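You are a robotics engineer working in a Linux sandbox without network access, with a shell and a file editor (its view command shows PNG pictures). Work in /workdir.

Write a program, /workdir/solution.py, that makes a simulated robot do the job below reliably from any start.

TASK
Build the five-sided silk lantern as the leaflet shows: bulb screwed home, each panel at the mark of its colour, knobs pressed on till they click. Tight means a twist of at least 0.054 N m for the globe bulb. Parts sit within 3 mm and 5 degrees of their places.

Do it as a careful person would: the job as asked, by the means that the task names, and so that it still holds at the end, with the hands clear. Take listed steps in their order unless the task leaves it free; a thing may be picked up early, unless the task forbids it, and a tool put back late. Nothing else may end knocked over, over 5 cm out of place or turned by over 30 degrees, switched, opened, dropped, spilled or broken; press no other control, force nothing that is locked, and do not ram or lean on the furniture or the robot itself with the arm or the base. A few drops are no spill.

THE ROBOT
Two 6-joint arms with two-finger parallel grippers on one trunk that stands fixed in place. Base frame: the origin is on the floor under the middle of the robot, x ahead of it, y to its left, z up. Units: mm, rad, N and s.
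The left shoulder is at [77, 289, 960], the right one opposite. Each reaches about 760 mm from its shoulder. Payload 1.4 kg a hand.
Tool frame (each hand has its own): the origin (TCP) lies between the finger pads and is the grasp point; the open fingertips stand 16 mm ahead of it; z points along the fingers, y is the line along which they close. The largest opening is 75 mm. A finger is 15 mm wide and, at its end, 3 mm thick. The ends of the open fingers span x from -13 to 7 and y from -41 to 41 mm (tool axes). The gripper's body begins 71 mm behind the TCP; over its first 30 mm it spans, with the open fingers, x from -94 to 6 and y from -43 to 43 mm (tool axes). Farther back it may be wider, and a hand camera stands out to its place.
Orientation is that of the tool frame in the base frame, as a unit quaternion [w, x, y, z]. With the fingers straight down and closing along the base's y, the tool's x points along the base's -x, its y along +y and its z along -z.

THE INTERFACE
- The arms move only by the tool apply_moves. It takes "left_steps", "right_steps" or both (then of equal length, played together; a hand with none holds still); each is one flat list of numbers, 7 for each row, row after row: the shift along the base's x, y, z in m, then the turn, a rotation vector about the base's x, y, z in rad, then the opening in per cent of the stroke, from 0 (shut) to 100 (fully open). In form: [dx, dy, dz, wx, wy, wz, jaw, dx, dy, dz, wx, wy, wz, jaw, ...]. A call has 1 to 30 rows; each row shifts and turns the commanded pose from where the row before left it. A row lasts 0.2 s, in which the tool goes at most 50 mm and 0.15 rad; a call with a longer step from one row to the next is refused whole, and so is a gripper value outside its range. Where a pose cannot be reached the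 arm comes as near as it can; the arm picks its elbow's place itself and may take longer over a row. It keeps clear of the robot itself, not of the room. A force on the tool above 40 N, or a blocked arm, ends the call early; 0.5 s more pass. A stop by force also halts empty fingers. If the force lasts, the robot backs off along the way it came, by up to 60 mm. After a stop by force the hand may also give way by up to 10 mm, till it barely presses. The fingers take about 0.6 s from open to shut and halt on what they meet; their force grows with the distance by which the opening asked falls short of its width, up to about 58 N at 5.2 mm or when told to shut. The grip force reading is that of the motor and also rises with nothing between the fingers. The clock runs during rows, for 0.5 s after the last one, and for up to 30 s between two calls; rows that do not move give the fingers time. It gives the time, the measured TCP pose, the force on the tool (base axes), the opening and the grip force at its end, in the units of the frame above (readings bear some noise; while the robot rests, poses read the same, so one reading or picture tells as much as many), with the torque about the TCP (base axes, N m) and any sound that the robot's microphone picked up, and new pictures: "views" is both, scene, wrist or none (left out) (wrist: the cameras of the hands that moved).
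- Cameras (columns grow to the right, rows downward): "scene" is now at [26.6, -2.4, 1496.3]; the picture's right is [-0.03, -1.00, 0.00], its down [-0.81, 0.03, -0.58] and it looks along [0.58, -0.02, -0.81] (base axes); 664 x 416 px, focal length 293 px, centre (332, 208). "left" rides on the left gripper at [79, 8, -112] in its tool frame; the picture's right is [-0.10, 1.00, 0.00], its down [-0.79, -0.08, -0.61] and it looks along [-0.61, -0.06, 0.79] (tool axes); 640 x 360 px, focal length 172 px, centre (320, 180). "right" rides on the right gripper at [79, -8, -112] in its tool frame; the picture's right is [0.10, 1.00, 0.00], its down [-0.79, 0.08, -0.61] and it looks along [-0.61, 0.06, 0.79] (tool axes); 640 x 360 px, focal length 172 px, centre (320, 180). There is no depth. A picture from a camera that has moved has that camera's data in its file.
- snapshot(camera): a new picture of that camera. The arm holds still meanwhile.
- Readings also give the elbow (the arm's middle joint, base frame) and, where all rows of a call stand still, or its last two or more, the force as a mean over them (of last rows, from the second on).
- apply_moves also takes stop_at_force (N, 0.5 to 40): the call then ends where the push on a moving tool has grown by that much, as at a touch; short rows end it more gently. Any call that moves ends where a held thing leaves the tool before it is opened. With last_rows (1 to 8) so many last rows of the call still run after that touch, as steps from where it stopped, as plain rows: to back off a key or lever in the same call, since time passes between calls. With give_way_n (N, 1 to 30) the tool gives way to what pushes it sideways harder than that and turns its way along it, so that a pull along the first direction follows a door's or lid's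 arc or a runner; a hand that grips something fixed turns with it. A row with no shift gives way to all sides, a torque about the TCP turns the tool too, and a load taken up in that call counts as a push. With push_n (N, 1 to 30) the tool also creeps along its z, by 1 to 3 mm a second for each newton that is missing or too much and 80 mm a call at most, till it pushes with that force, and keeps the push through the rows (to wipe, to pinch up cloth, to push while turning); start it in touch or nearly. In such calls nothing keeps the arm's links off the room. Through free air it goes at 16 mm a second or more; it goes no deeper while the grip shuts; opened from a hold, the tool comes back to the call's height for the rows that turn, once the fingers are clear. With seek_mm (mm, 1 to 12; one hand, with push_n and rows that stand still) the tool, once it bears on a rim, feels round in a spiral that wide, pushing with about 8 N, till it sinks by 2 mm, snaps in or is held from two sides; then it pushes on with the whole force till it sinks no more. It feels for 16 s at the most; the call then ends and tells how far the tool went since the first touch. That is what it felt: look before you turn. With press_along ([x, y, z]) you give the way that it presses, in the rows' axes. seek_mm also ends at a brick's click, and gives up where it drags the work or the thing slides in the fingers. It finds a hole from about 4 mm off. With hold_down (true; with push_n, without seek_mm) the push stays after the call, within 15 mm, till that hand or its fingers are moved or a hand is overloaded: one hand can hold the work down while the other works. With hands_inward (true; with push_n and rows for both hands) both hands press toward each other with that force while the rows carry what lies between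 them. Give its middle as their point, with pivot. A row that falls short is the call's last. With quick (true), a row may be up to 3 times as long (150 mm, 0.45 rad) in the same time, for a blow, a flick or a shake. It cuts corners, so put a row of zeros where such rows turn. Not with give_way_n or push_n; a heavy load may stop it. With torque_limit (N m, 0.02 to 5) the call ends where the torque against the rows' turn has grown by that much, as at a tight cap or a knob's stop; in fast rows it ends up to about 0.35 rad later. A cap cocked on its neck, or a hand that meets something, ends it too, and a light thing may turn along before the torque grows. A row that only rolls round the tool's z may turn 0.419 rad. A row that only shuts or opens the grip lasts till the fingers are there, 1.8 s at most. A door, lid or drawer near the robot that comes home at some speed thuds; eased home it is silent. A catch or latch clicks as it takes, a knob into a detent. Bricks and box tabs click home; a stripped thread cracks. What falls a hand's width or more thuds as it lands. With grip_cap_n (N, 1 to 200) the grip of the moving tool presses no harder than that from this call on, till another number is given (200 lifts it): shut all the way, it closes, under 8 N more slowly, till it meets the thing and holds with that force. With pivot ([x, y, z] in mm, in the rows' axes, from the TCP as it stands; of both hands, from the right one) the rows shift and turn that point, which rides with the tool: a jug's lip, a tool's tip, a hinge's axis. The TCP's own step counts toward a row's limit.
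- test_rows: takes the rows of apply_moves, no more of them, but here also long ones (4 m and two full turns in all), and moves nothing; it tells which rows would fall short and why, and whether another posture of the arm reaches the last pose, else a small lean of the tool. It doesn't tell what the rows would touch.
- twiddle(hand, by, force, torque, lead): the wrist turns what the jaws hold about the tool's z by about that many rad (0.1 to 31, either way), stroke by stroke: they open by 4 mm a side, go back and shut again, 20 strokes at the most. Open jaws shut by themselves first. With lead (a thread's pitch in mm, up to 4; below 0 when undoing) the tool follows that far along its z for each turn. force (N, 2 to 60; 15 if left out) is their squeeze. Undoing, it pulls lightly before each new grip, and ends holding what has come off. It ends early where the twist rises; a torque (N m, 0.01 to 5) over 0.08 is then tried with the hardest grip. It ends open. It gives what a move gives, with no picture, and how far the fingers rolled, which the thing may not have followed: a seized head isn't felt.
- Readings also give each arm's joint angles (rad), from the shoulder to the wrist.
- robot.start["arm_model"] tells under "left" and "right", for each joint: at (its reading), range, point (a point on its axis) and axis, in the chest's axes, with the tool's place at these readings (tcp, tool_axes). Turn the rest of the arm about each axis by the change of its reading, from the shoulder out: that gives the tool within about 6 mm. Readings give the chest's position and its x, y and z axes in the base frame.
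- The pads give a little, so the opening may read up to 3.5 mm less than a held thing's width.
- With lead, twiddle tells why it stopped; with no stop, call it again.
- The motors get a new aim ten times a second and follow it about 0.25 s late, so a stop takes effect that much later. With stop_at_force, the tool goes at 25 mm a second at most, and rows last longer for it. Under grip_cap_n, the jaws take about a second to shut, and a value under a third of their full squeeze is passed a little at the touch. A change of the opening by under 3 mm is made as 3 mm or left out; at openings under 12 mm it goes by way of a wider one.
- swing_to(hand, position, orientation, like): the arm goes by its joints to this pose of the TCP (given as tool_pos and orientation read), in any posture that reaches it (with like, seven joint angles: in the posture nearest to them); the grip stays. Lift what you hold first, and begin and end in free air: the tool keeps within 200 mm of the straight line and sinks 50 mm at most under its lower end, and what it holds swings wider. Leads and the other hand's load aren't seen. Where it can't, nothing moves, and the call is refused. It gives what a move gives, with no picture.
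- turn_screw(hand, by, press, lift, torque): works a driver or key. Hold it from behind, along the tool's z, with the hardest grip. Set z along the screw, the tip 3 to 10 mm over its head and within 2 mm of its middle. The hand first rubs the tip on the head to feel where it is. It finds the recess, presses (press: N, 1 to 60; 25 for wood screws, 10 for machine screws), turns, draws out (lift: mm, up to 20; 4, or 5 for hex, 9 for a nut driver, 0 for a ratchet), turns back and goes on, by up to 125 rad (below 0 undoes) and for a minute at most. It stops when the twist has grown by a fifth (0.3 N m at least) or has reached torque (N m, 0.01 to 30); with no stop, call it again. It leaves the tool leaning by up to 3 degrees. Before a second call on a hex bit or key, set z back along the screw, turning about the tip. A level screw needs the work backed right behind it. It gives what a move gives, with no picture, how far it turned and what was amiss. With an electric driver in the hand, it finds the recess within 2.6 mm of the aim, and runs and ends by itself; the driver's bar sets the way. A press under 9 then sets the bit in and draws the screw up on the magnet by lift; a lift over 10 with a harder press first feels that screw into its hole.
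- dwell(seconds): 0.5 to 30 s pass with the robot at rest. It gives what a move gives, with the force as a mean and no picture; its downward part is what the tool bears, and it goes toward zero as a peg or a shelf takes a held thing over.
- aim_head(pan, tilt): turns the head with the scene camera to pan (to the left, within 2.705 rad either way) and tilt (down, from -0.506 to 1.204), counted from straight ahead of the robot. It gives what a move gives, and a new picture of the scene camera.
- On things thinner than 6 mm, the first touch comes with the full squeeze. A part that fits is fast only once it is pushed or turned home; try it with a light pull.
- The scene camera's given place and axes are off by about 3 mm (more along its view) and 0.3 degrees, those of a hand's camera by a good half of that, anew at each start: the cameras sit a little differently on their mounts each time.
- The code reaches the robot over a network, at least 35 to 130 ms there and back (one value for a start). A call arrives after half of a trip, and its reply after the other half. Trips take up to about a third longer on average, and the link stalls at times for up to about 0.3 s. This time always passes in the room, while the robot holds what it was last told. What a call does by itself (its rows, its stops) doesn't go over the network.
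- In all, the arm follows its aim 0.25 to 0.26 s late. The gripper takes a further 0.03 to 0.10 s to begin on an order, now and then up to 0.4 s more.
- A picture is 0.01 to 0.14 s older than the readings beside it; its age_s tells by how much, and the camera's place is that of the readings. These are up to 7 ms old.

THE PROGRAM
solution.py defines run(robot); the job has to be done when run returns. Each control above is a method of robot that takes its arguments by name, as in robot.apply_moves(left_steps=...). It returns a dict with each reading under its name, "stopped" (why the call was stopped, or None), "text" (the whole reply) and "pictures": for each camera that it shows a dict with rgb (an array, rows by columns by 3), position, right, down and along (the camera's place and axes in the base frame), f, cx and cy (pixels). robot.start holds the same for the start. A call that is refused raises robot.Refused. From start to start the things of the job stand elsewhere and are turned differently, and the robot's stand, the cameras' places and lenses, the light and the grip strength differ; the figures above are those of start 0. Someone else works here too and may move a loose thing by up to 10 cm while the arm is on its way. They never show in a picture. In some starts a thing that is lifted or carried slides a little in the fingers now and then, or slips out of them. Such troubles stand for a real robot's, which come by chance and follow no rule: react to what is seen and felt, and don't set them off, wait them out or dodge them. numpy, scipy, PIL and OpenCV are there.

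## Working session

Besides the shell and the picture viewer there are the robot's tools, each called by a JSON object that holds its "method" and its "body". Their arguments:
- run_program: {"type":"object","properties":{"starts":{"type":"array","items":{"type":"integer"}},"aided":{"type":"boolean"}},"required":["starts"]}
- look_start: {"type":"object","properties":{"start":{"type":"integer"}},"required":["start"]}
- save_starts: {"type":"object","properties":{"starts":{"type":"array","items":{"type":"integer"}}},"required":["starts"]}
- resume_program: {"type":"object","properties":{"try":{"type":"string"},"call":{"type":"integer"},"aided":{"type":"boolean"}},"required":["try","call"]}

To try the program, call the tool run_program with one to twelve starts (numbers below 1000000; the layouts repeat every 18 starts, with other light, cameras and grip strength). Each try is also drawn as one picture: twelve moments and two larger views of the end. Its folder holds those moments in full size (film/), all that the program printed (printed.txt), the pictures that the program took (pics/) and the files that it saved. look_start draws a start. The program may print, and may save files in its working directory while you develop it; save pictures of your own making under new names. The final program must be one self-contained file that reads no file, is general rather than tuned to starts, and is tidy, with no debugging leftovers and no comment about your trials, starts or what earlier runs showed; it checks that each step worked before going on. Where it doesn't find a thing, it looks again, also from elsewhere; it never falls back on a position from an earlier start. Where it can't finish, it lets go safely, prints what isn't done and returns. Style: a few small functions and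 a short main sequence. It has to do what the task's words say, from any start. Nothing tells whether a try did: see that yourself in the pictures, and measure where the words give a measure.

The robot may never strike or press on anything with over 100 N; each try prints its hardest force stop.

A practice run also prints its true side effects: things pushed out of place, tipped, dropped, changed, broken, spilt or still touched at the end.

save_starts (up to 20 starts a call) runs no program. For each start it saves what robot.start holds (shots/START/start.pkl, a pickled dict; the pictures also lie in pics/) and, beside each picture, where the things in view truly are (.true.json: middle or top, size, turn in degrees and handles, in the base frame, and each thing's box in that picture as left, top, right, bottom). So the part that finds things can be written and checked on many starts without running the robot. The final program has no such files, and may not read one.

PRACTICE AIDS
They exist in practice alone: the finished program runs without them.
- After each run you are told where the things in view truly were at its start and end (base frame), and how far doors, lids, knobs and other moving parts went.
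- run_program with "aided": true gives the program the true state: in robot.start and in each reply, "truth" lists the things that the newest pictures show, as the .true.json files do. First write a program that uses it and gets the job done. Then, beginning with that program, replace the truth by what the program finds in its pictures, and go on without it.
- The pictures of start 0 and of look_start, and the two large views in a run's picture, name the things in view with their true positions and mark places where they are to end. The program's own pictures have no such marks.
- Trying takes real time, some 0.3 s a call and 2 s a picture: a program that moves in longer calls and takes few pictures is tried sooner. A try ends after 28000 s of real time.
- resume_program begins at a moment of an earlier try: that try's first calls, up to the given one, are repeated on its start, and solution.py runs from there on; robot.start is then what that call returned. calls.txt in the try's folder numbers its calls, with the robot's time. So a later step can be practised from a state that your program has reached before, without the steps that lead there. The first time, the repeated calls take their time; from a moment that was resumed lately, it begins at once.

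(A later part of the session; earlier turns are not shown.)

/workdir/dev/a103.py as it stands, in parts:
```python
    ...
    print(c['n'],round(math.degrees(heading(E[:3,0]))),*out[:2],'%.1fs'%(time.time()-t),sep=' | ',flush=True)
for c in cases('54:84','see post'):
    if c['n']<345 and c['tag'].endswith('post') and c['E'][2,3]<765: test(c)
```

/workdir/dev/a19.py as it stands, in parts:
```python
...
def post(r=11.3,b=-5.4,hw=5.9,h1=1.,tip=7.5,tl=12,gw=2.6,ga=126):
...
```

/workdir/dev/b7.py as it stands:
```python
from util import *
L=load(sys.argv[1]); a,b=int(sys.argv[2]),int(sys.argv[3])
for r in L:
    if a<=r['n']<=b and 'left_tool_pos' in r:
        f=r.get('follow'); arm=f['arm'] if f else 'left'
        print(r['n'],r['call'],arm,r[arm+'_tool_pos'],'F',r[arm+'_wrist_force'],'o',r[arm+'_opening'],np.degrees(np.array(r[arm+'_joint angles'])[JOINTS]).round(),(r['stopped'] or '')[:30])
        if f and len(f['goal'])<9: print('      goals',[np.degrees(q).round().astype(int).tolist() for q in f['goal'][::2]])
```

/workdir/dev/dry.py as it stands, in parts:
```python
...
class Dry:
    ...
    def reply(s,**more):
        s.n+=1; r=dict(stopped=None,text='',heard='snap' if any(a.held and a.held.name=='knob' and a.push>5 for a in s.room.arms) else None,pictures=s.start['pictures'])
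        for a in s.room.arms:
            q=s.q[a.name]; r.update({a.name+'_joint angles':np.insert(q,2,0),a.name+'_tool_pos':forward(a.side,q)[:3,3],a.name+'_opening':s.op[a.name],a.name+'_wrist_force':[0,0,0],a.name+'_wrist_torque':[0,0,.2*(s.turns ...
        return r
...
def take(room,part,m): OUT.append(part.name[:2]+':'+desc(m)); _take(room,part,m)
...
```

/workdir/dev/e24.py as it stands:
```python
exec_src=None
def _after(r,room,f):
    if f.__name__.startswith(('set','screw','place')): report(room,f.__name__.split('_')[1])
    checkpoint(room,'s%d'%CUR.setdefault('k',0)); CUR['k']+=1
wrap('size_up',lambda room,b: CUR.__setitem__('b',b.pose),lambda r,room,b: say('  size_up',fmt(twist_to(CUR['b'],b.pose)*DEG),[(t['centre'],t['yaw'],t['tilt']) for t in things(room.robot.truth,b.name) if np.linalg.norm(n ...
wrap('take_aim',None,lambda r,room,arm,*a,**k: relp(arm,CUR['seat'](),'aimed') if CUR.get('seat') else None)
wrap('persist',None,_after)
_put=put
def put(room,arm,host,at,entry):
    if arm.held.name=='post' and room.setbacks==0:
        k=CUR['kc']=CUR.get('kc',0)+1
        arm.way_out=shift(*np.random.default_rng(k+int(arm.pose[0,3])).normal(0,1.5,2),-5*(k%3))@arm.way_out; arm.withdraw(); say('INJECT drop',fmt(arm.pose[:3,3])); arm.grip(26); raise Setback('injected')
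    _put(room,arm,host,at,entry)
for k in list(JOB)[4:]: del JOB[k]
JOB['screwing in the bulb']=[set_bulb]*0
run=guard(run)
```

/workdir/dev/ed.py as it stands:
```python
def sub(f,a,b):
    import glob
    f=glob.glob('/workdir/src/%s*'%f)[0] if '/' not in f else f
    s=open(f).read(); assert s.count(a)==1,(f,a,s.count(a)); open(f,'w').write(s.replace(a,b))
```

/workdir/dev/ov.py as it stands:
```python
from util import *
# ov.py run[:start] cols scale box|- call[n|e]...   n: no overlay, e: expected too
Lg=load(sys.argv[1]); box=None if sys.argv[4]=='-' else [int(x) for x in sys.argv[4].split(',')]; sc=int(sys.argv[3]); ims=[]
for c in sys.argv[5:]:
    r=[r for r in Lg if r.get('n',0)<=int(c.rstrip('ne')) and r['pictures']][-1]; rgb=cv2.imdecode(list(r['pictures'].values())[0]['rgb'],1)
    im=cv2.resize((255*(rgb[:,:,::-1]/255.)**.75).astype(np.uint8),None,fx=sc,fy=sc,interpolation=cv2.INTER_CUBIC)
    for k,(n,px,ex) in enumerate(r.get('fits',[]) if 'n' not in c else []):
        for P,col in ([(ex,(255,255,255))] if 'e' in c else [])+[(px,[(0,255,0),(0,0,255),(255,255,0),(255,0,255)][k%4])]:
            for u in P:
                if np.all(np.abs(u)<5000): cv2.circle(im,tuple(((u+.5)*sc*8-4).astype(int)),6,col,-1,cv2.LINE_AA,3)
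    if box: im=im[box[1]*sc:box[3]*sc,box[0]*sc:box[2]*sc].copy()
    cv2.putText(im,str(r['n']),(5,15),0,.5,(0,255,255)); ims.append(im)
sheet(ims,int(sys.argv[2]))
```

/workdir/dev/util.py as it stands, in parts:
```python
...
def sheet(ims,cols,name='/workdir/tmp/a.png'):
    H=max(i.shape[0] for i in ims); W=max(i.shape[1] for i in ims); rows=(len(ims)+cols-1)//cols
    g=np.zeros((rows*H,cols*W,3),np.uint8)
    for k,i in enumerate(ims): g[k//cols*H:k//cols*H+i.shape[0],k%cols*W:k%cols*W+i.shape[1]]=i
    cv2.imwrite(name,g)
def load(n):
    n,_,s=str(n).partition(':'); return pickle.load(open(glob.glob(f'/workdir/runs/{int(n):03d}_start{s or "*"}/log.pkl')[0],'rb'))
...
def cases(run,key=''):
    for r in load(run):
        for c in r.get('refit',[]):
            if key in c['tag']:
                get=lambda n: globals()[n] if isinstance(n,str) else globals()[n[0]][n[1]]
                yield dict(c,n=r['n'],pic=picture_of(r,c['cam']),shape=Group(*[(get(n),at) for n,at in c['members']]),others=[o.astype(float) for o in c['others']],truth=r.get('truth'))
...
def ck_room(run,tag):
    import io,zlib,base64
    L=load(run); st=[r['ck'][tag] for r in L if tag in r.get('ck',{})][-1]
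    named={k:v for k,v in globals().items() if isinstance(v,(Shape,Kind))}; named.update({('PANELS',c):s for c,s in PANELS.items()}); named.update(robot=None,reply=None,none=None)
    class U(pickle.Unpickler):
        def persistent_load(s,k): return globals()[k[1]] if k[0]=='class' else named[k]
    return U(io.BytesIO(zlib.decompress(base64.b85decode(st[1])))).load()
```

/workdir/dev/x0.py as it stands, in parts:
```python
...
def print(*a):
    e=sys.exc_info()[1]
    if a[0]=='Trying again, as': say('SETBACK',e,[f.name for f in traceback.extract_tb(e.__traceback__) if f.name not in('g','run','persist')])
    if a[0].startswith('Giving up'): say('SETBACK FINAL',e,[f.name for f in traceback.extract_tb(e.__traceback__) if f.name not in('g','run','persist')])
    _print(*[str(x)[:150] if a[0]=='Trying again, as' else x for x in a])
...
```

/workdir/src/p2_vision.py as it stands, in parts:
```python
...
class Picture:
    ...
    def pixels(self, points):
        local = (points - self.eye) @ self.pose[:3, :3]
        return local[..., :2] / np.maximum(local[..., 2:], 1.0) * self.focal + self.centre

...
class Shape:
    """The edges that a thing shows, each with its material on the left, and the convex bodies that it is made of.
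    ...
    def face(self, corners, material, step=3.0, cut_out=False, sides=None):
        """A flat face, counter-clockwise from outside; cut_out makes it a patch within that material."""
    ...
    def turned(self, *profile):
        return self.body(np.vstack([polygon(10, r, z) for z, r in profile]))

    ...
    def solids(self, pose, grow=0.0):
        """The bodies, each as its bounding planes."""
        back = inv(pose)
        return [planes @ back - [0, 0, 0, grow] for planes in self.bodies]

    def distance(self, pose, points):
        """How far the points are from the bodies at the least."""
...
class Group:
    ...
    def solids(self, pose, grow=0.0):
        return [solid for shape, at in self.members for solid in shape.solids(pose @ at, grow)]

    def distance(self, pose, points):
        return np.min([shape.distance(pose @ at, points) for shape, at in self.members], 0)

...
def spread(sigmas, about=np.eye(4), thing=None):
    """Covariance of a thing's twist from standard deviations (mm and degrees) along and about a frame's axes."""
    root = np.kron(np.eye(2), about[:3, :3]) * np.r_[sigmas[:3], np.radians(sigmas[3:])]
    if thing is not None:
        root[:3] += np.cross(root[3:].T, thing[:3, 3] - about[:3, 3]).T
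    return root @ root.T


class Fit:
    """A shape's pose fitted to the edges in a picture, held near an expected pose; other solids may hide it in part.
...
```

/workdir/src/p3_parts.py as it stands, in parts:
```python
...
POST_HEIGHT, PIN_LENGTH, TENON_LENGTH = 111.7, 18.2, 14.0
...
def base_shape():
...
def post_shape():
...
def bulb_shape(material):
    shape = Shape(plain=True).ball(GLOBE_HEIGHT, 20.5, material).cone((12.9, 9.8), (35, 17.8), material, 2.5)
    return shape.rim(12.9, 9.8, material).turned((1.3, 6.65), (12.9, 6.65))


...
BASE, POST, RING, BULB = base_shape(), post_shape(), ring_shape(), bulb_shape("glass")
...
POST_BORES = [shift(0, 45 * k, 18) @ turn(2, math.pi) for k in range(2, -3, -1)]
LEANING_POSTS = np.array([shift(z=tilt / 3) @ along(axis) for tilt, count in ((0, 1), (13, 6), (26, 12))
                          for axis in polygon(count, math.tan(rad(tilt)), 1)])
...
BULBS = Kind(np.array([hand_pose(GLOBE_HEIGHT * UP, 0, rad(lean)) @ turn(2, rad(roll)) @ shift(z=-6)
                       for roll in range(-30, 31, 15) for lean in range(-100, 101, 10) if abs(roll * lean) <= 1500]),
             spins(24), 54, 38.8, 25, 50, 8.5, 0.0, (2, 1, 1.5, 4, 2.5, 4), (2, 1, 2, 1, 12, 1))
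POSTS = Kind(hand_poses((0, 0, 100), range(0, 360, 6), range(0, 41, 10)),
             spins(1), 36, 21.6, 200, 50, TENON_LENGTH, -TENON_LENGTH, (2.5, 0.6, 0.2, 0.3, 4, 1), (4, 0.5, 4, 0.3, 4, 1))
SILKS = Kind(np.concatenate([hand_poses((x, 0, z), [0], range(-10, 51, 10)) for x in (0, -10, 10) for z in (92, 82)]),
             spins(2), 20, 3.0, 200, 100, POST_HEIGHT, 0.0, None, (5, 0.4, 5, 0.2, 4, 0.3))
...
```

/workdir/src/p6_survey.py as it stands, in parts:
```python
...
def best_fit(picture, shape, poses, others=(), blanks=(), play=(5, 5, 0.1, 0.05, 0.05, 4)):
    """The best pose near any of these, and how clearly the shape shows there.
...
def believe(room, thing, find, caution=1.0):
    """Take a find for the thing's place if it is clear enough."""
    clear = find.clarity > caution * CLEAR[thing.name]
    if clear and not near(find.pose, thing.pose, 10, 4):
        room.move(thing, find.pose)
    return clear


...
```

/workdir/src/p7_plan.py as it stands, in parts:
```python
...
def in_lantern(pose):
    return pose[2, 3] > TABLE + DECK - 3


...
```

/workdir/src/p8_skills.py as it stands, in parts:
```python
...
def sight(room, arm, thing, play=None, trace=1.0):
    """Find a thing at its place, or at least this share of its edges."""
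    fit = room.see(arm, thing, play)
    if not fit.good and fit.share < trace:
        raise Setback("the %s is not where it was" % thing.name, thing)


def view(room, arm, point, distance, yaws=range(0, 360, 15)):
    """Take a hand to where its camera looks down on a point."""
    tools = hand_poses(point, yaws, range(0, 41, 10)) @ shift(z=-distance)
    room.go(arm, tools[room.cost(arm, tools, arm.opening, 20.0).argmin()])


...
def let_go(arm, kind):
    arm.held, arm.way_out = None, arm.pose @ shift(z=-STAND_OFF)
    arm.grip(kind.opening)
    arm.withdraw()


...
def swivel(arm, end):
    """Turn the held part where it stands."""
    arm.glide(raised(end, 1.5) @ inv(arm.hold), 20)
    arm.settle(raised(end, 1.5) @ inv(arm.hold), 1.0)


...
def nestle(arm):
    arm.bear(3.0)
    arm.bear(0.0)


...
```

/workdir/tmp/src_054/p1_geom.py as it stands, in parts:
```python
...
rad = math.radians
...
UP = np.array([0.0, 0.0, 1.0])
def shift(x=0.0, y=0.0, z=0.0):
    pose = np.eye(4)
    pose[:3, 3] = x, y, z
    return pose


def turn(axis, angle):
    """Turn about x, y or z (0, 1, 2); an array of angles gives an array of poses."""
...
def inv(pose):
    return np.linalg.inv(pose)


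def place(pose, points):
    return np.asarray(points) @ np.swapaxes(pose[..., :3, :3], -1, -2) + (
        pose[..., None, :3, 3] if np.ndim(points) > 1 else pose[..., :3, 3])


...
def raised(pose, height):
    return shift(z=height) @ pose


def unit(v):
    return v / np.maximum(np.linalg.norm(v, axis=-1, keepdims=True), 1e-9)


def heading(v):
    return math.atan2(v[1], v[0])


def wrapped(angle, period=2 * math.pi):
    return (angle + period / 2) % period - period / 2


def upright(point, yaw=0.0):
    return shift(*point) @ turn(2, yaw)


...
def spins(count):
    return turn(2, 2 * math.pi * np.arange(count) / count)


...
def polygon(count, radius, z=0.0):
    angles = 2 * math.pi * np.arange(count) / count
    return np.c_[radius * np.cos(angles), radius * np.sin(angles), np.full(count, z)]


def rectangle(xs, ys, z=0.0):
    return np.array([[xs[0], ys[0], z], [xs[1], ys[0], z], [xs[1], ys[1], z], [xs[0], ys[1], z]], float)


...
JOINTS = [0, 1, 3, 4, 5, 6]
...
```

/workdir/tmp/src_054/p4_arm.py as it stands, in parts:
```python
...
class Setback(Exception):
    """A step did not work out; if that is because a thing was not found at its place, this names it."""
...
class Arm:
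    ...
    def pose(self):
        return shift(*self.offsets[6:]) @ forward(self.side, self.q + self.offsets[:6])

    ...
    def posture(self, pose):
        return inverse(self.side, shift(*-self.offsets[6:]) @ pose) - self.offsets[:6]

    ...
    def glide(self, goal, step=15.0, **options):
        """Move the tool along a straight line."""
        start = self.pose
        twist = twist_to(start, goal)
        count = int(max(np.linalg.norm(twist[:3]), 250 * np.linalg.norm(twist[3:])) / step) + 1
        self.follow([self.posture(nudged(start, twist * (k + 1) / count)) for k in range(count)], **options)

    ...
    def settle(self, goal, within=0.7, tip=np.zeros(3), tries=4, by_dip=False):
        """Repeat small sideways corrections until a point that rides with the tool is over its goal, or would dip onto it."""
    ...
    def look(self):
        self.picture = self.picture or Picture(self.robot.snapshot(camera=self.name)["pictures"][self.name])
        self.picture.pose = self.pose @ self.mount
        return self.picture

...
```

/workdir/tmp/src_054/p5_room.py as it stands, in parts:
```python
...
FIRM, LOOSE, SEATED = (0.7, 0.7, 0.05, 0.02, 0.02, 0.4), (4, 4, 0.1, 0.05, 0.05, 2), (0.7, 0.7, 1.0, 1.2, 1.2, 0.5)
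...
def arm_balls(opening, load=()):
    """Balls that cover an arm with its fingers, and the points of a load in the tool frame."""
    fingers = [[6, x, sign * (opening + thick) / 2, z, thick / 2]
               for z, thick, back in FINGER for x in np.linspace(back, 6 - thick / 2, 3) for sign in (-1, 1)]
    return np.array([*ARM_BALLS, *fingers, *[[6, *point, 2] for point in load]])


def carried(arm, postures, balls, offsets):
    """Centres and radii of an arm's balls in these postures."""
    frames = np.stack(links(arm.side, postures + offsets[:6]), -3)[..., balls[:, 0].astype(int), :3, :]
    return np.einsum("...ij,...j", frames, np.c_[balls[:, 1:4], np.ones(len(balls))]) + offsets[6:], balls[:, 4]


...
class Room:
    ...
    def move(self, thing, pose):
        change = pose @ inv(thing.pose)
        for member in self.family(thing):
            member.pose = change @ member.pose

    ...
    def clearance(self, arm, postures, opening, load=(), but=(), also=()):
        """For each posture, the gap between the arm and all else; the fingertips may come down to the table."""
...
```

```bash
cd /workdir/dev; python b7.py 56:12 269 283; python - <<'EOF'
from util import *
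room=ck_room('56:12','s7'); print(room.table[:3,3],math.degrees(heading(room.table[:3,0]))); L={r['n']:r for r in load('56:12')}
print(L[277]['text'])
for n in (275,277):
    r=L[n] if 'right_joint angles' in L[n] else L[n-1]
    q=np.array(r['right_joint angles'])[JOINTS]
    c,rd=carried(room.right,q,arm_balls(36),room.right.offsets)
    print(np.c_[c,rd][:15].round(), [ (t.name,(t.shape.distance(t.pose,c)-rd).min().round()) for t in room.furniture])
EOF
python ov.py 56:12 2 2 - 272n 275n 1n; cp ../tmp/a.png ../tmp/b.png; ls ../runs/056_start12/film
```

```text
269 dwell left [228.7, 452.3, 988.2] F [0.5, -0.5, 0.1] o 35.6 [-39.  -2. 104.  78.  87. -31.] 
270 apply_moves left [228.6, 452.2, 988.2] F [-0.7, -0.3, 1.2] o 35.6 [-39.  -2. 104.  78.  87. -31.] 
271 apply_moves right [459.3, -248.4, 918.0] F [-2.5, -0.5, -1.3] o 35.6 [ 0. 24. 91. 60. 88. 94.] 
      goals [[0, -5, 90, 62, 88, 94], [0, 24, 90, 62, 88, 94]]
273 apply_moves right [469.4, -247.5, 898.7] F [-3.0, 0.3, -1.0] o 35.6 [ 1. 34. 79. 70. 90. 97.] 
      goals [[1, 26, 88, 62, 88, 95], [1, 31, 83, 67, 90, 96]]
274 apply_moves right [468.0, -245.8, 898.8] F [-2.6, -1.4, -0.2] o 35.6 [ 2. 34. 79. 70. 90. 97.] 
      goals [[1, 34, 79, 70, 90, 97]]
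276 apply_moves right [473.6, -247.7, 873.6] F [-0.2, -0.7, 1.2] o 35.9 [ 1. 34. 85. 61. 90. 97.] 
      goals [[1, 34, 80, 69, 90, 97], [1, 34, 82, 66, 90, 97], [1, 35, 84, 64, 90, 97], [1, 35, 86, 62, 90, 97]]
277 apply_moves right [472.5, -247.2, 874.4] F [0.6, -0.6, 1.2] o 35.9 [ 1. 34. 85. 62. 90. 97.] 
      goals [[1, 34, 85, 64, 90, 97]]
278 apply_moves right [472.3, -247.2, 874.6] F [0.4, 0.3, 1.5] o 35.9 [ 1. 34. 85. 62. 90. 97.] 
      goals [[1, 34, 85, 64, 90, 97]]
279 apply_moves right [472.2, -247.2, 874.6] F [-0.5, 0.2, 1.4] o 35.9 [ 1. 34. 85. 62. 90. 97.] 
      goals [[1, 34, 85, 64, 90, 97]]
280 apply_moves right [472.2, -247.3, 874.7] F [-0.8, 0.2, 1.2] o 35.9 [ 1. 34. 85. 62. 90. 97.] 
      goals [[1, 34, 85, 64, 90, 97]]
281 apply_moves left [228.3, 452.4, 988.0] F [0.6, -0.8, -0.3] o 35.6 [-39.  -2. 104.  78.  87. -31.] 
282 apply_moves right [469.7, -244.4, 910.5] F [0.6, -0.7, -1.2] o 21.6 [ 1. 32. 79. 70. 90. 97.] 
      goals [[1, 33, 84, 64, 90, 97], [1, 32, 81, 68, 90, 97]]
283 apply_moves left [228.3, 452.4, 988.0] F [0.1, 1.0, 0.6] o 35.6 [-39.  -2. 104.  78.  87. -31.] 
[188.27 520.92 739.93] -0.16049234109449542
time: 507.6
left_tool_pos: [228.5, 452.2, 988.2]
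left_orientation: [0.016, -0.068, 0.997, -0.024]
left_wrist_force: [0.1, 0.1, 0.7]
left_wrist_torque: [0.0, -0.05, 0.03]
left_opening: 35.6
left_grip_force: 0.2
left_joint angles: [-0.677, -0.028, 0.0, 1.817, 1.353, 1.515, -0.543]
left_elbow: [70.1, 308.1, 1224.1]
right_tool_pos: [472.5, -247.2, 874.4]
right_orientation: [-0.004, 0.743, 0.669, -0.002]
right_wrist_force: [0.6, -0.6, 1.2]
right_wrist_torque: [-0.06, -0.1, 0.0]
right_opening: 35.9
right_grip_force: 0.1
right_joint angles: [0.019, 0.586, 0.0, 1.487, 1.077, 1.566, 1.696]
right_elbow: [226.1, -297.1, 1180.1]
right joints allow a turn about the tool's z of: [0.349, -3.84]
the right forearm leant on something, up to 9 N
chest position: [0.0, 0.1, 960.1]
chest axes: [[1.0, 0.0, 0.0002], [0.0, 1.0, -0.0001], [-0.0002, 0.0001, 1.0]]
head pan, tilt: [0.002, 1.0]
[[ 255. -283. 1195.   55.]
 [ 372. -278. 1186.   40.]
 [ 431. -276. 1160.   40.]
 [ 486. -274. 1135.   42.]
 [ 524. -272. 1055.   38.]
 [ 456. -275. 1064.   34.]
 [ 472. -276. 1031.   38.]
 [ 478. -198. 1013.   26.]
 [ 482. -149. 1008.   28.]
 [ 437. -305.  993.   24.]
 [ 492. -310.  987.   24.]
 [ 439. -275.  991.   24.]
 [ 495. -281.  985.   24.]
 [ 442. -245.  990.   24.]
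 [ 497. -251.  983.   24.]] [('leaflet', np.float64(173.0)), ('furniture', np.float64(8.0))]
[[ 256. -284. 1193.   55.]
 [ 371. -281. 1173.   40.]
 [ 427. -279. 1141.   40.]
 [ 479. -278. 1111.   42.]
 [ 521. -276. 1033.   38.]
 [ 453. -278. 1039.   34.]
 [ 470. -279. 1006.   38.]
 [ 477. -201.  989.   26.]
 [ 482. -153.  985.   28.]
 [ 436. -308.  967.   24.]
 [ 491. -314.  962.   24.]
 [ 439. -278.  965.   24.]
 [ 494. -284.  961.   24.]
 [ 442. -248.  964.   24.]
 [ 497. -254.  959.   24.]] [('leaflet', np.float64(176.0)), ('furniture', np.float64(-13.0))]
00_0s.png
01_48s.png
02_89s.png
03_110s.png
04_137s.png
05_173s.png
06_216s.png
07_272s.png
08_339s.png
09_400s.png
10_499s.png
11_603s.pngTraceback (most recent call last):
  File "/workdir/dev/ov.py", line 5, in <module>
    r=[r for r in Lg if r.get('n',0)<=int(c.rstrip('ne')) and r['pictures']][-1]; rgb=cv2.imdecode(list(r['pictures'].values())[0]['rgb'],1)
                                                                                      ~~~~~~~~~~~~^^^^^^^^^^^^^^^^^^^^^^^^^^^^^^^^^^^^^^^^^^
cv2.error: OpenCV(4.12.0) /io/opencv/modules/imgcodecs/src/loadsave.cpp:1268: error: (-215:Assertion failed) buf.checkVector(1, CV_8U) > 0 in function 'imdecode_'

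cp: cannot stat '../tmp/a.png': No such file or directory
```

View /workdir/runs/056_start12/film.png

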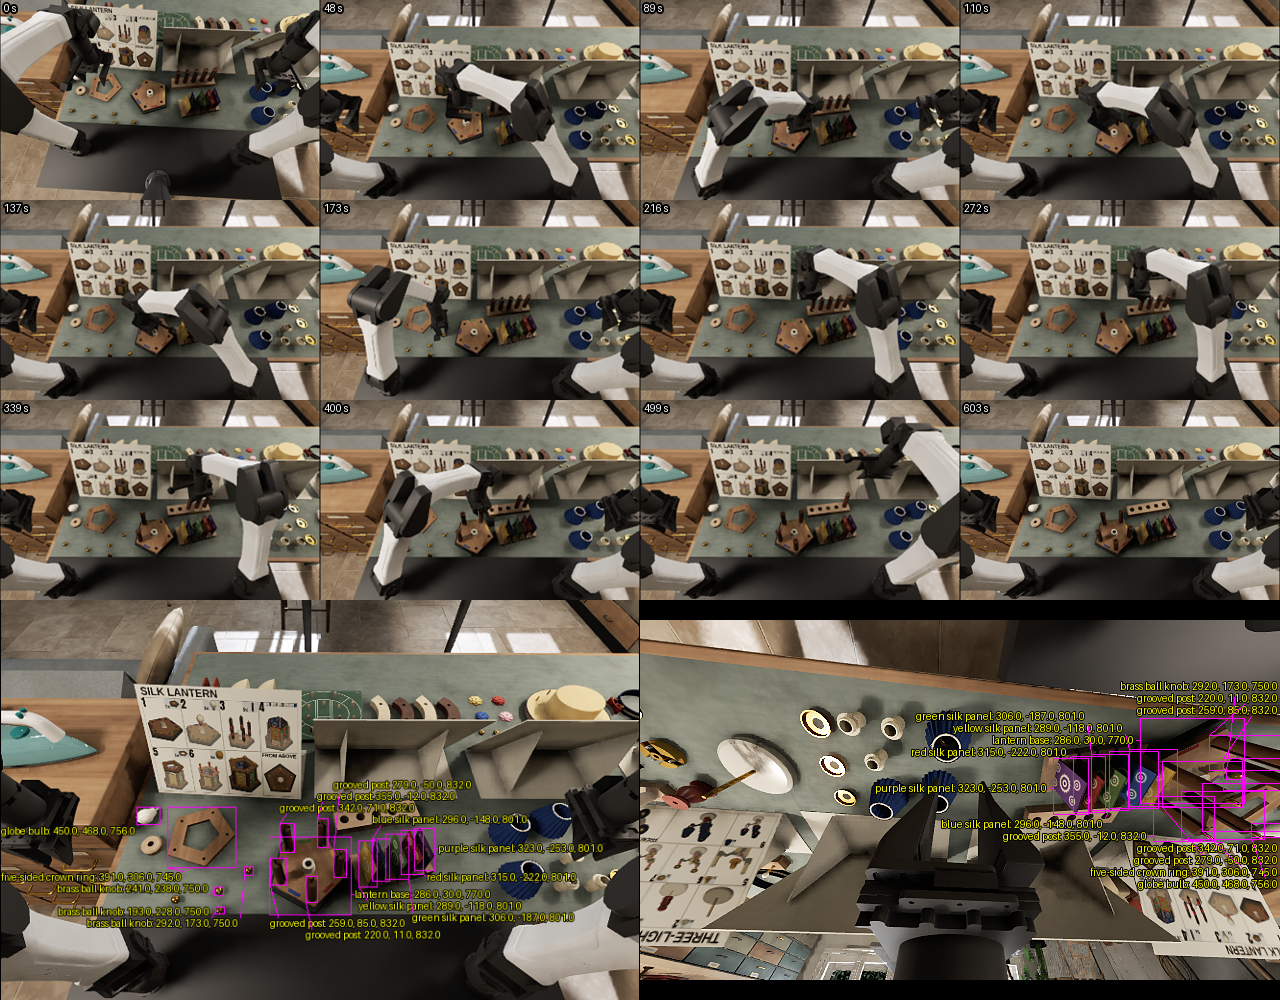

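```bash
cd /workdir/dev; cat > a106.py <<'EOF'
from util import *
ims=[]
for run in ('56:2','56:7','56:5','56:12'):
    for c in cases(run,'see post'):
        if c['tag'].endswith('post') and c['share']>0.6 and c['pose'][2,3]<770:
            d=place(inv(c['pose']),c['pic'].eye)-POST_HEIGHT*UP
            g=np.stack(np.meshgrid(np.linspace(-16,16,160),np.linspace(16,-16,160),[POST_HEIGHT]),-1)[:,:,0]
            px=c['pic'].pixels(place(c['pose'],g.reshape(-1,3))).reshape(160,160,2).astype(np.float32)
            im=cv2.remap(c['pic'].rgb,px,None,cv2.INTER_CUBIC)[:,:,::-1].clip(0,255); im=np.ascontiguousarray((255*(im/255)**0.7).astype(np.uint8))
            for s in (-126,126): cv2.line(im,(80,80),(int(80+20*math.cos(rad(s))),int(80-20*math.sin(rad(s)))),(0,255,0),1)
            cv2.putText(im,'%s %d %d'%(run[3:],c['n'],math.degrees(math.acos(unit(d)[2]))),(2,12),0,0.4,(0,255,255)); ims.append(im)
sheet(ims[:60],10)
EOF
python a106.py
```

```text
(no output)
```

View /workdir/tmp/a.png

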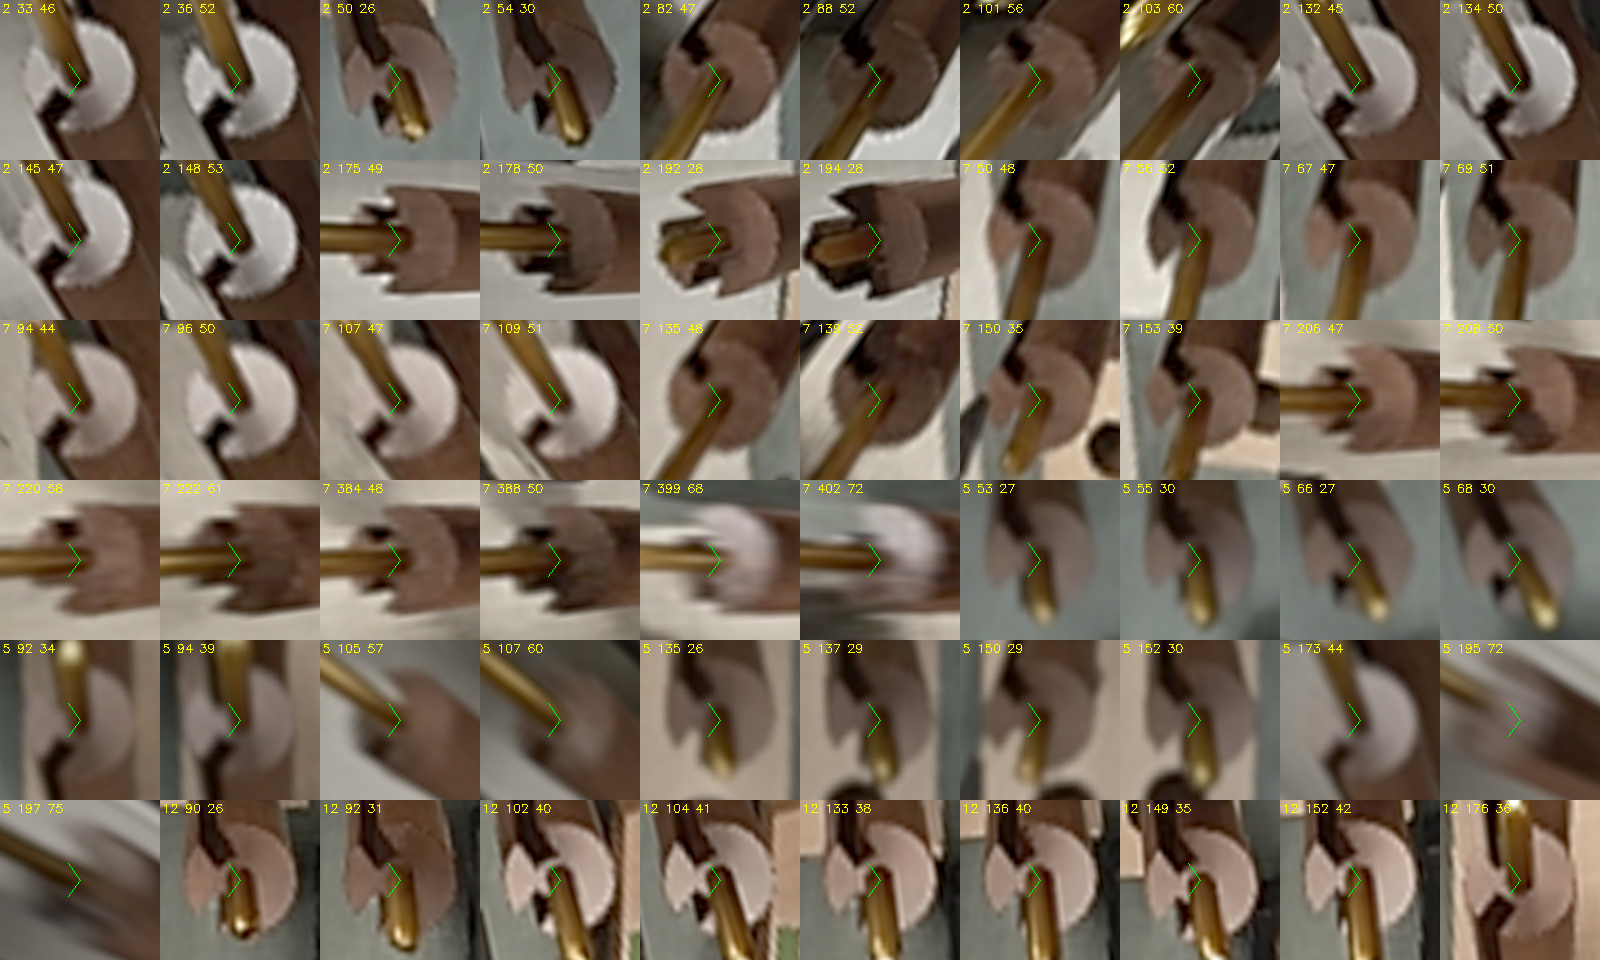

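```bash
cd /workdir/dev; cat > a107.py <<'EOF'
from util import *
def top_shape(bottom=5):
    rim, notch = polygon(20, 11.3, POST_HEIGHT), rectangle((11, bottom), (-2.5, 2.5), POST_HEIGHT)
    outline = np.r_[rim[:7], place(turn(2, rad(126)), notch), rim[8:13], place(turn(2, rad(-126)), notch), rim[14:]]
    return Shape().face(outline, "any", 1.2).turned((POST_HEIGHT + 0.5, 3.4), (POST_HEIGHT + PIN_LENGTH, 3.4))
S=top_shape()
for run in sys.argv[1:]:
    out=[]
    for c in cases(run,'see post'):
        if c['tag'].endswith('post') and c['share']>0.5 and c['pose'][2,3]<770:
            P=c['pose']; d=place(inv(P),c['pic'].eye)-POST_HEIGHT*UP; ob=math.degrees(math.acos(unit(d)[2]))
            if ob>42: continue
            t=min(c['truth'],key=lambda t:np.linalg.norm(np.array(t['centre'])-place(P,58*UP)))
            fs=[Fit(c['pic'],(),S,P@s,spread((1.5,1.5,0.5,0.05,0.05,6),P)) for s in spins(24)]
            e=np.array([wrapped(math.degrees(heading(f.pose[:3,0]))-t['yaw'],360) for f in fs]); n=np.array([f.count for f in fs]); k=n.argmax()
            out.append('%d(%d/%d %d°)'%(e[k],n[k],n[np.abs(wrapped(e-e[k],360))>15].max(),ob))
    print(run,*out,flush=True)
EOF
OMP_NUM_THREADS=1 python a107.py 56:2 56:5 56:7 56:12 54:73 54:74 54:77 54:80 54:86 53:55 53:57; cat ../tmp/n0.txt | cut -c1-150
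```

```text
56:2 0(63/55 26°) 0(65/50 30°) -6(57/53 28°) 160(52/50 28°)
56:5 -2(55/46 27°) -3(52/42 30°) 0(63/46 27°) 0(58/46 30°) 1(49/41 34°) -3(44/42 39°) -1(55/48 26°) -2(50/40 29°) 0(60/53 29°) -1(57/50 30°)
56:7 2(55/55 35°) 0(64/58 39°)
56:12 0(69/58 26°) 0(57/52 31°) 0(72/62 40°) 0(70/57 41°) 0(68/60 38°) 0(68/60 40°) 0(71/60 35°) 1(60/56 36°) -3(55/54 39°) 0(61/52 36°) 0(63/52 40°) 0(64/59 37°) 1(62/57 40°) 0(73/64 24°) 1(74/59 30°) 0(64/59 27°) 0(62/53 30°) -1(60/56 28°) 0(57/55 32°)
54:73 0(74/65 36°) 0(73/61 41°) -1(70/55 38°) 0(71/57 40°) 0(59/56 35°) 2(55/53 40°) 0(64/61 28°) 0(66/57 30°) 0(63/62 33°) 1(60/58 41°)
54:74 0(66/61 28°) 0(66/57 30°)
54:77 -1(58/51 26°) -1(52/46 29°) 0(54/48 34°) -1(51/48 40°) 0(61/51 28°) 0(64/55 29°)
54:80 0(66/56 37°) -1(69/53 40°) -2(47/47 33°) -1(53/42 40°) 0(60/55 37°) -1(56/50 40°) 2(58/54 37°) 39(41/40 40°) 1(55/49 36°) 0(54/49 40°)
54:86 0(62/57 26°) -1(54/50 29°) 0(62/56 34°) 1(63/57 39°) 1(64/63 40°) 1(61/55 40°)
53:55 0(74/61 38°) 0(73/61 41°) 0(69/57 38°) 0(64/57 41°) 0(60/55 36°) 0(53/51 40°) 0(66/55 29°) 0(66/54 29°) 0(70/60 36°) 0(64/54 40°)
53:57 0(61/51 26°) -1(55/43 28°) 0(58/50 38°) 0(58/51 40°) -1(62/54 34°) 0(58/52 39°) -2(56/53 39°) -3(56/48 24°) 0(43/34 33°)
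050:1 bas 0.70/6 rin 0.82/11 pan 0.19/8 pos 0.40/8 bul 0.40/17 knobs 0.81 0.79 0.76 0.72 0.64 [7, 5, 6] 77s
050:29 bas 0.52/1 rin 0.79/7 pan 0.15/2 pos 0.34/1 bul 0.75/0 knobs 0.88 0.80 0.76 0.76 0.74 [1, 2, 0] 82s
052:36 bas 0.45/7 rin 0.67/5 pan 0.15/9 pos 0.36/10 bul 0.74/9 knobs 0.81 0.80 0.75 0.71 0.67 [3, 6, 4] 61s
052:41 bas 0.59/2 rin 0.65/8 pan 0.17/2 pos 0.30/2 bul 0.50/2 knobs 0.80 0.78 0.72 0.71 0.53 [1, 1, 2] 43s
052:47 bas 0.50/1 rin 0.75/6 pan 0.17/4 pos 0.38/0 bul 0.88/4 knobs 0.71 0.71 0.70 0.68 0.62 [2, 2, 2] 49s
052:50 bas 0.59/6 rin 0.78/11 pan 0.16/5 pos 0.30/7 bul 0.75/8 knobs 0.72 0.70 0.65 0.65 0.42 [6, 5, 6] 49s
053:54 bas 0.48/4 rin 0.61/12 pan 0.12/2 pos 0.31/4 bul 0.55/1 knobs 0.47 0.46 0.40 0.39 0.35 [3, 3, 3] 49s
053:57 bas 0.55/3 rin 0.68/10 pan 0.16/5 pos 0.39/5 bul 0.68/2 knobs 0.89 0.80 0.74 0.70 0.68 [2, 3, 1] 51s
053:60 bas 0.64/4 rin 0.86/13 pan 0.22/2 pos 0.37/3 bul 0.87/2 knobs 0.73 0.71 0.70 0.68 0.65 [3, 4, 3] 50s
053:63 bas 0.57/5 rin 0.72/14 pan 0.17/3 pos 0.31/7 bul 0.71/5 knobs 0.78 0.78 0.72 0.65 0.64 [5, 5, 6] 53s
053:66 bas 0.69/4 rin 0.68/14 pan 0.11/3 pos 0.26/4 bul 0.82/7 knobs 0.81 0.74 0.71 0.71 0.50 [5, 5, 5] 56s
053:69 bas 0.60/4 rin 0.78/6 pan 0.19/6 pos 0.29/4 bul 0.65/5 knobs 0.64 0.63 0.63 0.60 0.66 [4, 5, 4] 51s
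054:72 bas 0.53/5 rin 0.77/12 pan 0.17/5 pos 0.35/6 bul 0.82/3 knobs 0.75 0.72 0.70 0.66 0.53 [3, 3, 3] 50s
054:74 bas 0.51/3 rin 0.66/13 pan 0.20/1 pos 0.30/2 bul 0.69/5 knobs 0.72 0.72 0.71 0.70 0.60 [3, 3, 3] 43s
054:77 bas 0.64/2 rin 0.74/10 pan 0.21/3 pos 0.35/3 bul 0.65/0 knobs 0.81 0.80 0.79 0.76 0.74 [3, 1, 2] 40s
054:83 bas 0.56/9 rin 0.77/13 pan 0.15/11 pos 0.36/10 bul 0.75/8 knobs 0.72 0.67 0.60 0.48 0.45 [8, 8, 8] 43s
054:86 bas 0.56/5 rin 0.80/5 pan 0.21/6 pos 0.43/5 bul 0.78/5 knobs 0.84 0.75 0.70 0.70 0.54 [4, 3, 4] 42s
054:89 bas 0.59/2 rin 0.79/9 pan 0.15/2 pos 0.34/2 bul 0.73/1 knobs 0.84 0.88 0.80 0.78 0.76 [1, 1, 2] 42s
```

```bash
cd /workdir/dev; for f in ../runs/05[0-4]_start*/say.txt; do n=$(grep -c "TAKE post" $f); [ $n -ne 5 ] && echo $f $n; done; cat > t.py <<'EOF'
from ed import sub
sub('p3','''def ring_shape():''','''def post_top_shape():
    """The top of a post, in which its grooves make two notches; it may glare, so its colour tells nothing."""
    rim, notch = polygon(20, 11.3, POST_HEIGHT), rectangle((11, 5), (-2.5, 2.5), POST_HEIGHT)
    outline = np.r_[rim[:7], place(turn(2, rad(126)), notch), rim[8:13], place(turn(2, rad(-126)), notch), rim[14:]]
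    return Shape().face(outline, "any", 1.2).turned((POST_HEIGHT + 0.5, 3.4), (POST_HEIGHT + PIN_LENGTH, 3.4))


def ring_shape():''')
sub('p3','''BASE, POST, RING, BULB = base_shape(), post_shape(), ring_shape(), bulb_shape("glass")''',
'''BASE, POST, POST_TOP, RING, BULB = base_shape(), post_shape(), post_top_shape(), ring_shape(), bulb_shape("glass")''')
sub('p8','''# A post that fell back into its bore may have turned there; its key is tried at these angles in turn.
FALLEN_POST = (-12, 0, 6, -6, 12)
''','')
sub('p8','''            twist = FALLEN_POST[room.setbacks % 5] if part.tumbled and part.kind is POSTS else 0
            put(room, move.arm, host, at @ turn(2, rad(twist)), part.kind.entry)''','''            put(room, move.arm, host, at, part.kind.entry)''')
sub('p8','''def peer(room, point, offset):
    """Bring either hand's camera, if one can get there, steeply over a point at this offset in the tool frame."""''',
'''def peer(room, point, offset, axis=UP):
    """Bring either hand's camera, if one can get there, to look down an axis on a point at this offset in the tool frame."""''')
sub('p8','''unit(place(tools, arm.mount[:3, 3]) - point)[:, 2]''','''unit(place(tools, arm.mount[:3, 3]) - point) @ axis''')
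sub('p8','''    """A post that has fallen back may lean in its bore."""
    arm, rack, bore = room.right, post.on, POST_BORES[room.posts.index(post)]
    view(room, arm, place(rack.pose @ bore, POST_HEIGHT * UP), 80)
    sight(room, arm, rack)
    poses = upright((rack.pose @ bore)[:3, 3], heading(post.pose[:3, 0])) @ LEANING_POSTS
    believe(room, post, best_fit(arm.look(), POST, poses, room.solids(post, grow=3), play=(2, 2, 2, 6, 6, 1)))
''','''    """See from the side how a post leans in its bore, and then from above how it is turned."""
    arm = room.right
    view(room, arm, place(bore(room, post), POST_HEIGHT * UP), 80)
    sight(room, arm, post.on)
    poses = upright(bore(room, post)[:3, 3], heading(post.pose[:3, 0])) @ LEANING_POSTS
    believe(room, post, best_fit(arm.look(), POST, poses, room.solids(post, grow=3), play=(2, 2, 2, 6, 6, 1)))
    arm = peer(room, place(post.pose, POST_HEIGHT * UP), (45, 0, 55), post.pose[:3, 2])
    if arm:
        sight(room, arm, post.on)
        doubt = spread((3, 3, 0.5, 0.05, 0.05, 6), post.pose)
        fits = [Fit(arm.look(), (), POST_TOP, post.pose @ spin, doubt, reaches=(8, 6, 4, 3, 2, 1.5)) for spin in spins(24)]
        fit = max(fits, key=lambda fit: fit.count)
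        if not fit.good:
            raise Setback("the post's top is not where it should be")
        post.pose = post.pose @ turn(2, heading((inv(post.pose) @ fit.pose)[:3, 0]))
''')
sub('p8','''def swivel(arm, end):
    """Turn the held part where it stands."""
    arm.glide(raised(end, 1.5) @ inv(arm.hold), 20)
    arm.settle(raised(end, 1.5) @ inv(arm.hold), 1.0)


''','')
sub('p8','''    take(room, part, move)
    if part.kind is POSTS:
        swivel(move.arm, move.end)
    elif in_lantern(move.end):
        at = inv(room.base.pose) @ move.end
        put(room, move.arm, room.base, at, part.kind.entry)
        nestle(move.arm)
        part.whereabouts = room.base.pose @ at, SEATED, room.base
    else:
        put(room, move.arm, None, move.end, 0.0)
        part.play, part.tumbled = part.unfound[1], part.tumbled or room.setbacks > 0
    let_go(move.arm, part.kind)
''','''    host = room.base if part.kind is SILKS else part.rack
    at = inv(host.pose) @ move.end if host else move.end
    take(room, part, move)
    put(room, move.arm, host, at, part.kind.entry if host else 0.0)
    part.play, part.tumbled = part.unfound[1], part.tumbled or room.setbacks > 0
    if host:
        nestle(move.arm)
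        part.whereabouts = host.pose @ at, SEATED if host is room.base else part.play, host
    let_go(move.arm, part.kind)
''')
sub('p8','''part if part.racked else None''','''part if part.rack else None''')
sub('p9','''(thing.racked or''','''(thing.rack or''')
sub('p5','''        self.racked, self.seated, self.tumbled = on is not None, False, kind is BULBS''','''        self.rack, self.seated, self.tumbled = on, False, kind is BULBS''')
sub('p8','''    if part.kind is POSTS and part.on not in (None, room.base):''','''    if part.kind is POSTS and part.on is part.rack:''')
sub('p7','''def stops(room, part, toppled=False):
    """Poses in which a part can be left to be taken anew: a panel between other posts, a post turned where it stands,
    anything else on open table between the arms."""''','''def bore(room, post):
    return post.rack.pose @ POST_BORES[room.posts.index(post)]


def stops(room, part, toppled=False):
    """Poses in which a part can be left to be taken anew: a panel between other posts, a post in its bore in the rack,
    anything else on open table between the arms."""''')
sub('p7','''        return [part.pose @ turn(2, rad(angle)) for angle in (-90, -60, 60, 90) if part.on]''','''        return bore(room, part) @ spins(12)''')
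sub('p7','''room.setbacks % 4 == 3''','''room.setbacks % 2 == 0''')
sub('p4','''            if self.reply["stopped"] or "out of reach" in self.reply["text"]:
                for arm in (self, self.other):
                    arm.aim, arm.push, arm.adrift = arm.q, 0.0, True
                raise Setback("the %s arm was stopped: %s" % (self.name, self.reply["stopped"] or "out of reach"))''',
'''            mishaps = [self.reply["stopped"], *(words for words in MISHAPS if words in self.reply["text"])]
            if any(mishaps):
                for arm in (self, self.other):
                    arm.aim, arm.push, arm.adrift = arm.q, 0.0, True
                raise Setback("the %s arm was stopped: %s" % (self.name, next(filter(None, mishaps))))''')
sub('p4','''STROKE = 75.0
''','''STROKE = 75.0
MISHAPS = ("out of reach", "leant on something")
''')
sub('p8','''    goal = part.pose @ grasp @ shift(z=-distance)
''','''    goal = part.pose @ grasp @ shift(z=-distance)
    if room.clearance(arm, arm.posture(goal), arm.opening, but=room.things) < -6:
        raise Setback("the furniture is in the way to the %s" % part.name)
''')
EOF
python t.py; grep -n "racked\|swivel" ../src/*.py x0.py dry.py; sed -i 's/^_put=put$/_put=put; JOB["x"]=[]/; s/if arm.held.name==.post. and room.setbacks==0:/if arm.held.name=="post" and room.setbacks==0 and arm.way_out is not None and host is room.base:/' e24.py; cat e24.py | tail -12; grep -h "leant\|out of reach" ../runs/0[2345]*/say.txt | cut -c1-150 | sed 's/^[0-9]* *//' | sort | uniq -c | sort -rn | head -20
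```

```text
../runs/050_start29/say.txt 6
../runs/050_start4/say.txt 6
../runs/051_start13/say.txt 0
../runs/051_start3/say.txt 0
../runs/051_start4/say.txt 0
../runs/052_start36/say.txt 6
../runs/052_start38/say.txt 0
../runs/052_start47/say.txt 6
../runs/052_start52/say.txt 6
../runs/053_start54/say.txt 6
../runs/053_start58/say.txt 6
../runs/053_start71/say.txt 6
../runs/054_start72/say.txt 7
../runs/054_start76/say.txt 6
../runs/054_start83/say.txt 6
../runs/054_start84/say.txt 15
../runs/054_start88/say.txt 0
../runs/054_start89/say.txt 6
../runs/054_start90/say.txt 6
wrap('size_up',lambda room,b: CUR.__setitem__('b',b.pose),lambda r,room,b: say('  size_up',fmt(twist_to(CUR['b'],b.pose)*DEG),[(t['centre'],t['yaw'],t['tilt']) for t in things(room.robot.truth,b.name) if np.linalg.norm(np.array(t['centre'][:2])-place(b.pose,58*UP)[:2])<30],'mine',fmt(place(b.pose,58*UP)),loud=b.name=='post'))
wrap('take_aim',None,lambda r,room,arm,*a,**k: relp(arm,CUR['seat'](),'aimed') if CUR.get('seat') else None)
wrap('persist',None,_after)
_put=put; JOB["x"]=[]
def put(room,arm,host,at,entry):
    if arm.held.name=="post" and room.setbacks==0 and arm.way_out is not None and host is room.base:
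        k=CUR['kc']=CUR.get('kc',0)+1
        arm.way_out=shift(*np.random.default_rng(k+int(arm.pose[0,3])).normal(0,1.5,2),-5*(k%3))@arm.way_out; arm.withdraw(); say('INJECT drop',fmt(arm.pose[:3,3])); arm.grip(26); raise Setback('injected')
    _put(room,arm,host,at,entry)
for k in list(JOB)[4:]: del JOB[k]
JOB['screwing in the bulb']=[set_bulb]*0
run=guard(run)
      4 [apply_moves]  the right forearm leant on something, up to 5 N
      3 [apply_moves]  the right forearm leant on something, up to 6 N
      3 [apply_moves]  the right forearm leant on something, up to 4 N
      3 SETBACK the left arm was stopped: out of reach ['set_bulb', 'build_in', 'bring', 'take', 'close_in', 'go', 'travel', 'follow', 'follow', 'play']
      2 [apply_moves]  the right forearm leant on something, up to 9 N
      2 [apply_moves]  left hand out of reach, approached as far as the arm can: row 1 (row 1: the arm would meet the other arm; short by 37.0 mm and 0.1
      2 SETBACK the right arm was stopped: out of reach ['persist', 'set_panel', 'build_in', 'bring', 'lift', 'glide', 'follow', 'follow', 'play']
      2 SETBACK the right arm was stopped: out of reach ['back_off', 'withdraw', 'glide', 'follow', 'follow', 'play']
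      2 SETBACK the left arm was stopped: out of reach ['stand_down', 'park', 'travel', 'travel', 'follow', 'follow', 'play']
      2 SETBACK the left arm was stopped: out of reach ['screw_bulb', 'go', 'park', 'travel', 'travel', 'follow', 'follow', 'play']
      2 SETBACK the left arm was stopped: out of reach
      2 SETBACK a side of the base is out of reach ['slide_base']
      1 [apply_moves] stopped in row 26 (left hand): the force on the tool passed its limit at 40 N (the readings are from after the stop); the commande
      1 [apply_moves]  the right forearm leant on something, up to 8 N
      1 [apply_moves]  the right forearm leant on something, up to 7 N
      1 [apply_moves]  right hand out of reach, approached as far as the arm can: row 9 (row 9: joint 4 at its end (1 is at the shoulder); short by 9.0 
      1 [apply_moves]  right hand out of reach, approached as far as the arm can: row 4 (row 4: the arm would meet the other arm; short by 13.0 mm and 0
      1 [apply_moves]  right hand out of reach, approached as far as the arm can: row 3 (row 3: joint 4 at its end (1 is at the shoulder); short by 3.0 
      1 [apply_moves]  right hand out of reach, approached as far as the arm can: row 2 (row 2: the arm would meet the other arm; short by 5.0 mm and 0.
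      1 [apply_moves]  right hand out of reach, approached as far as the arm can: row 2 (row 2: joint 4 at its end (1 is at the shoulder); short by 10.0
```

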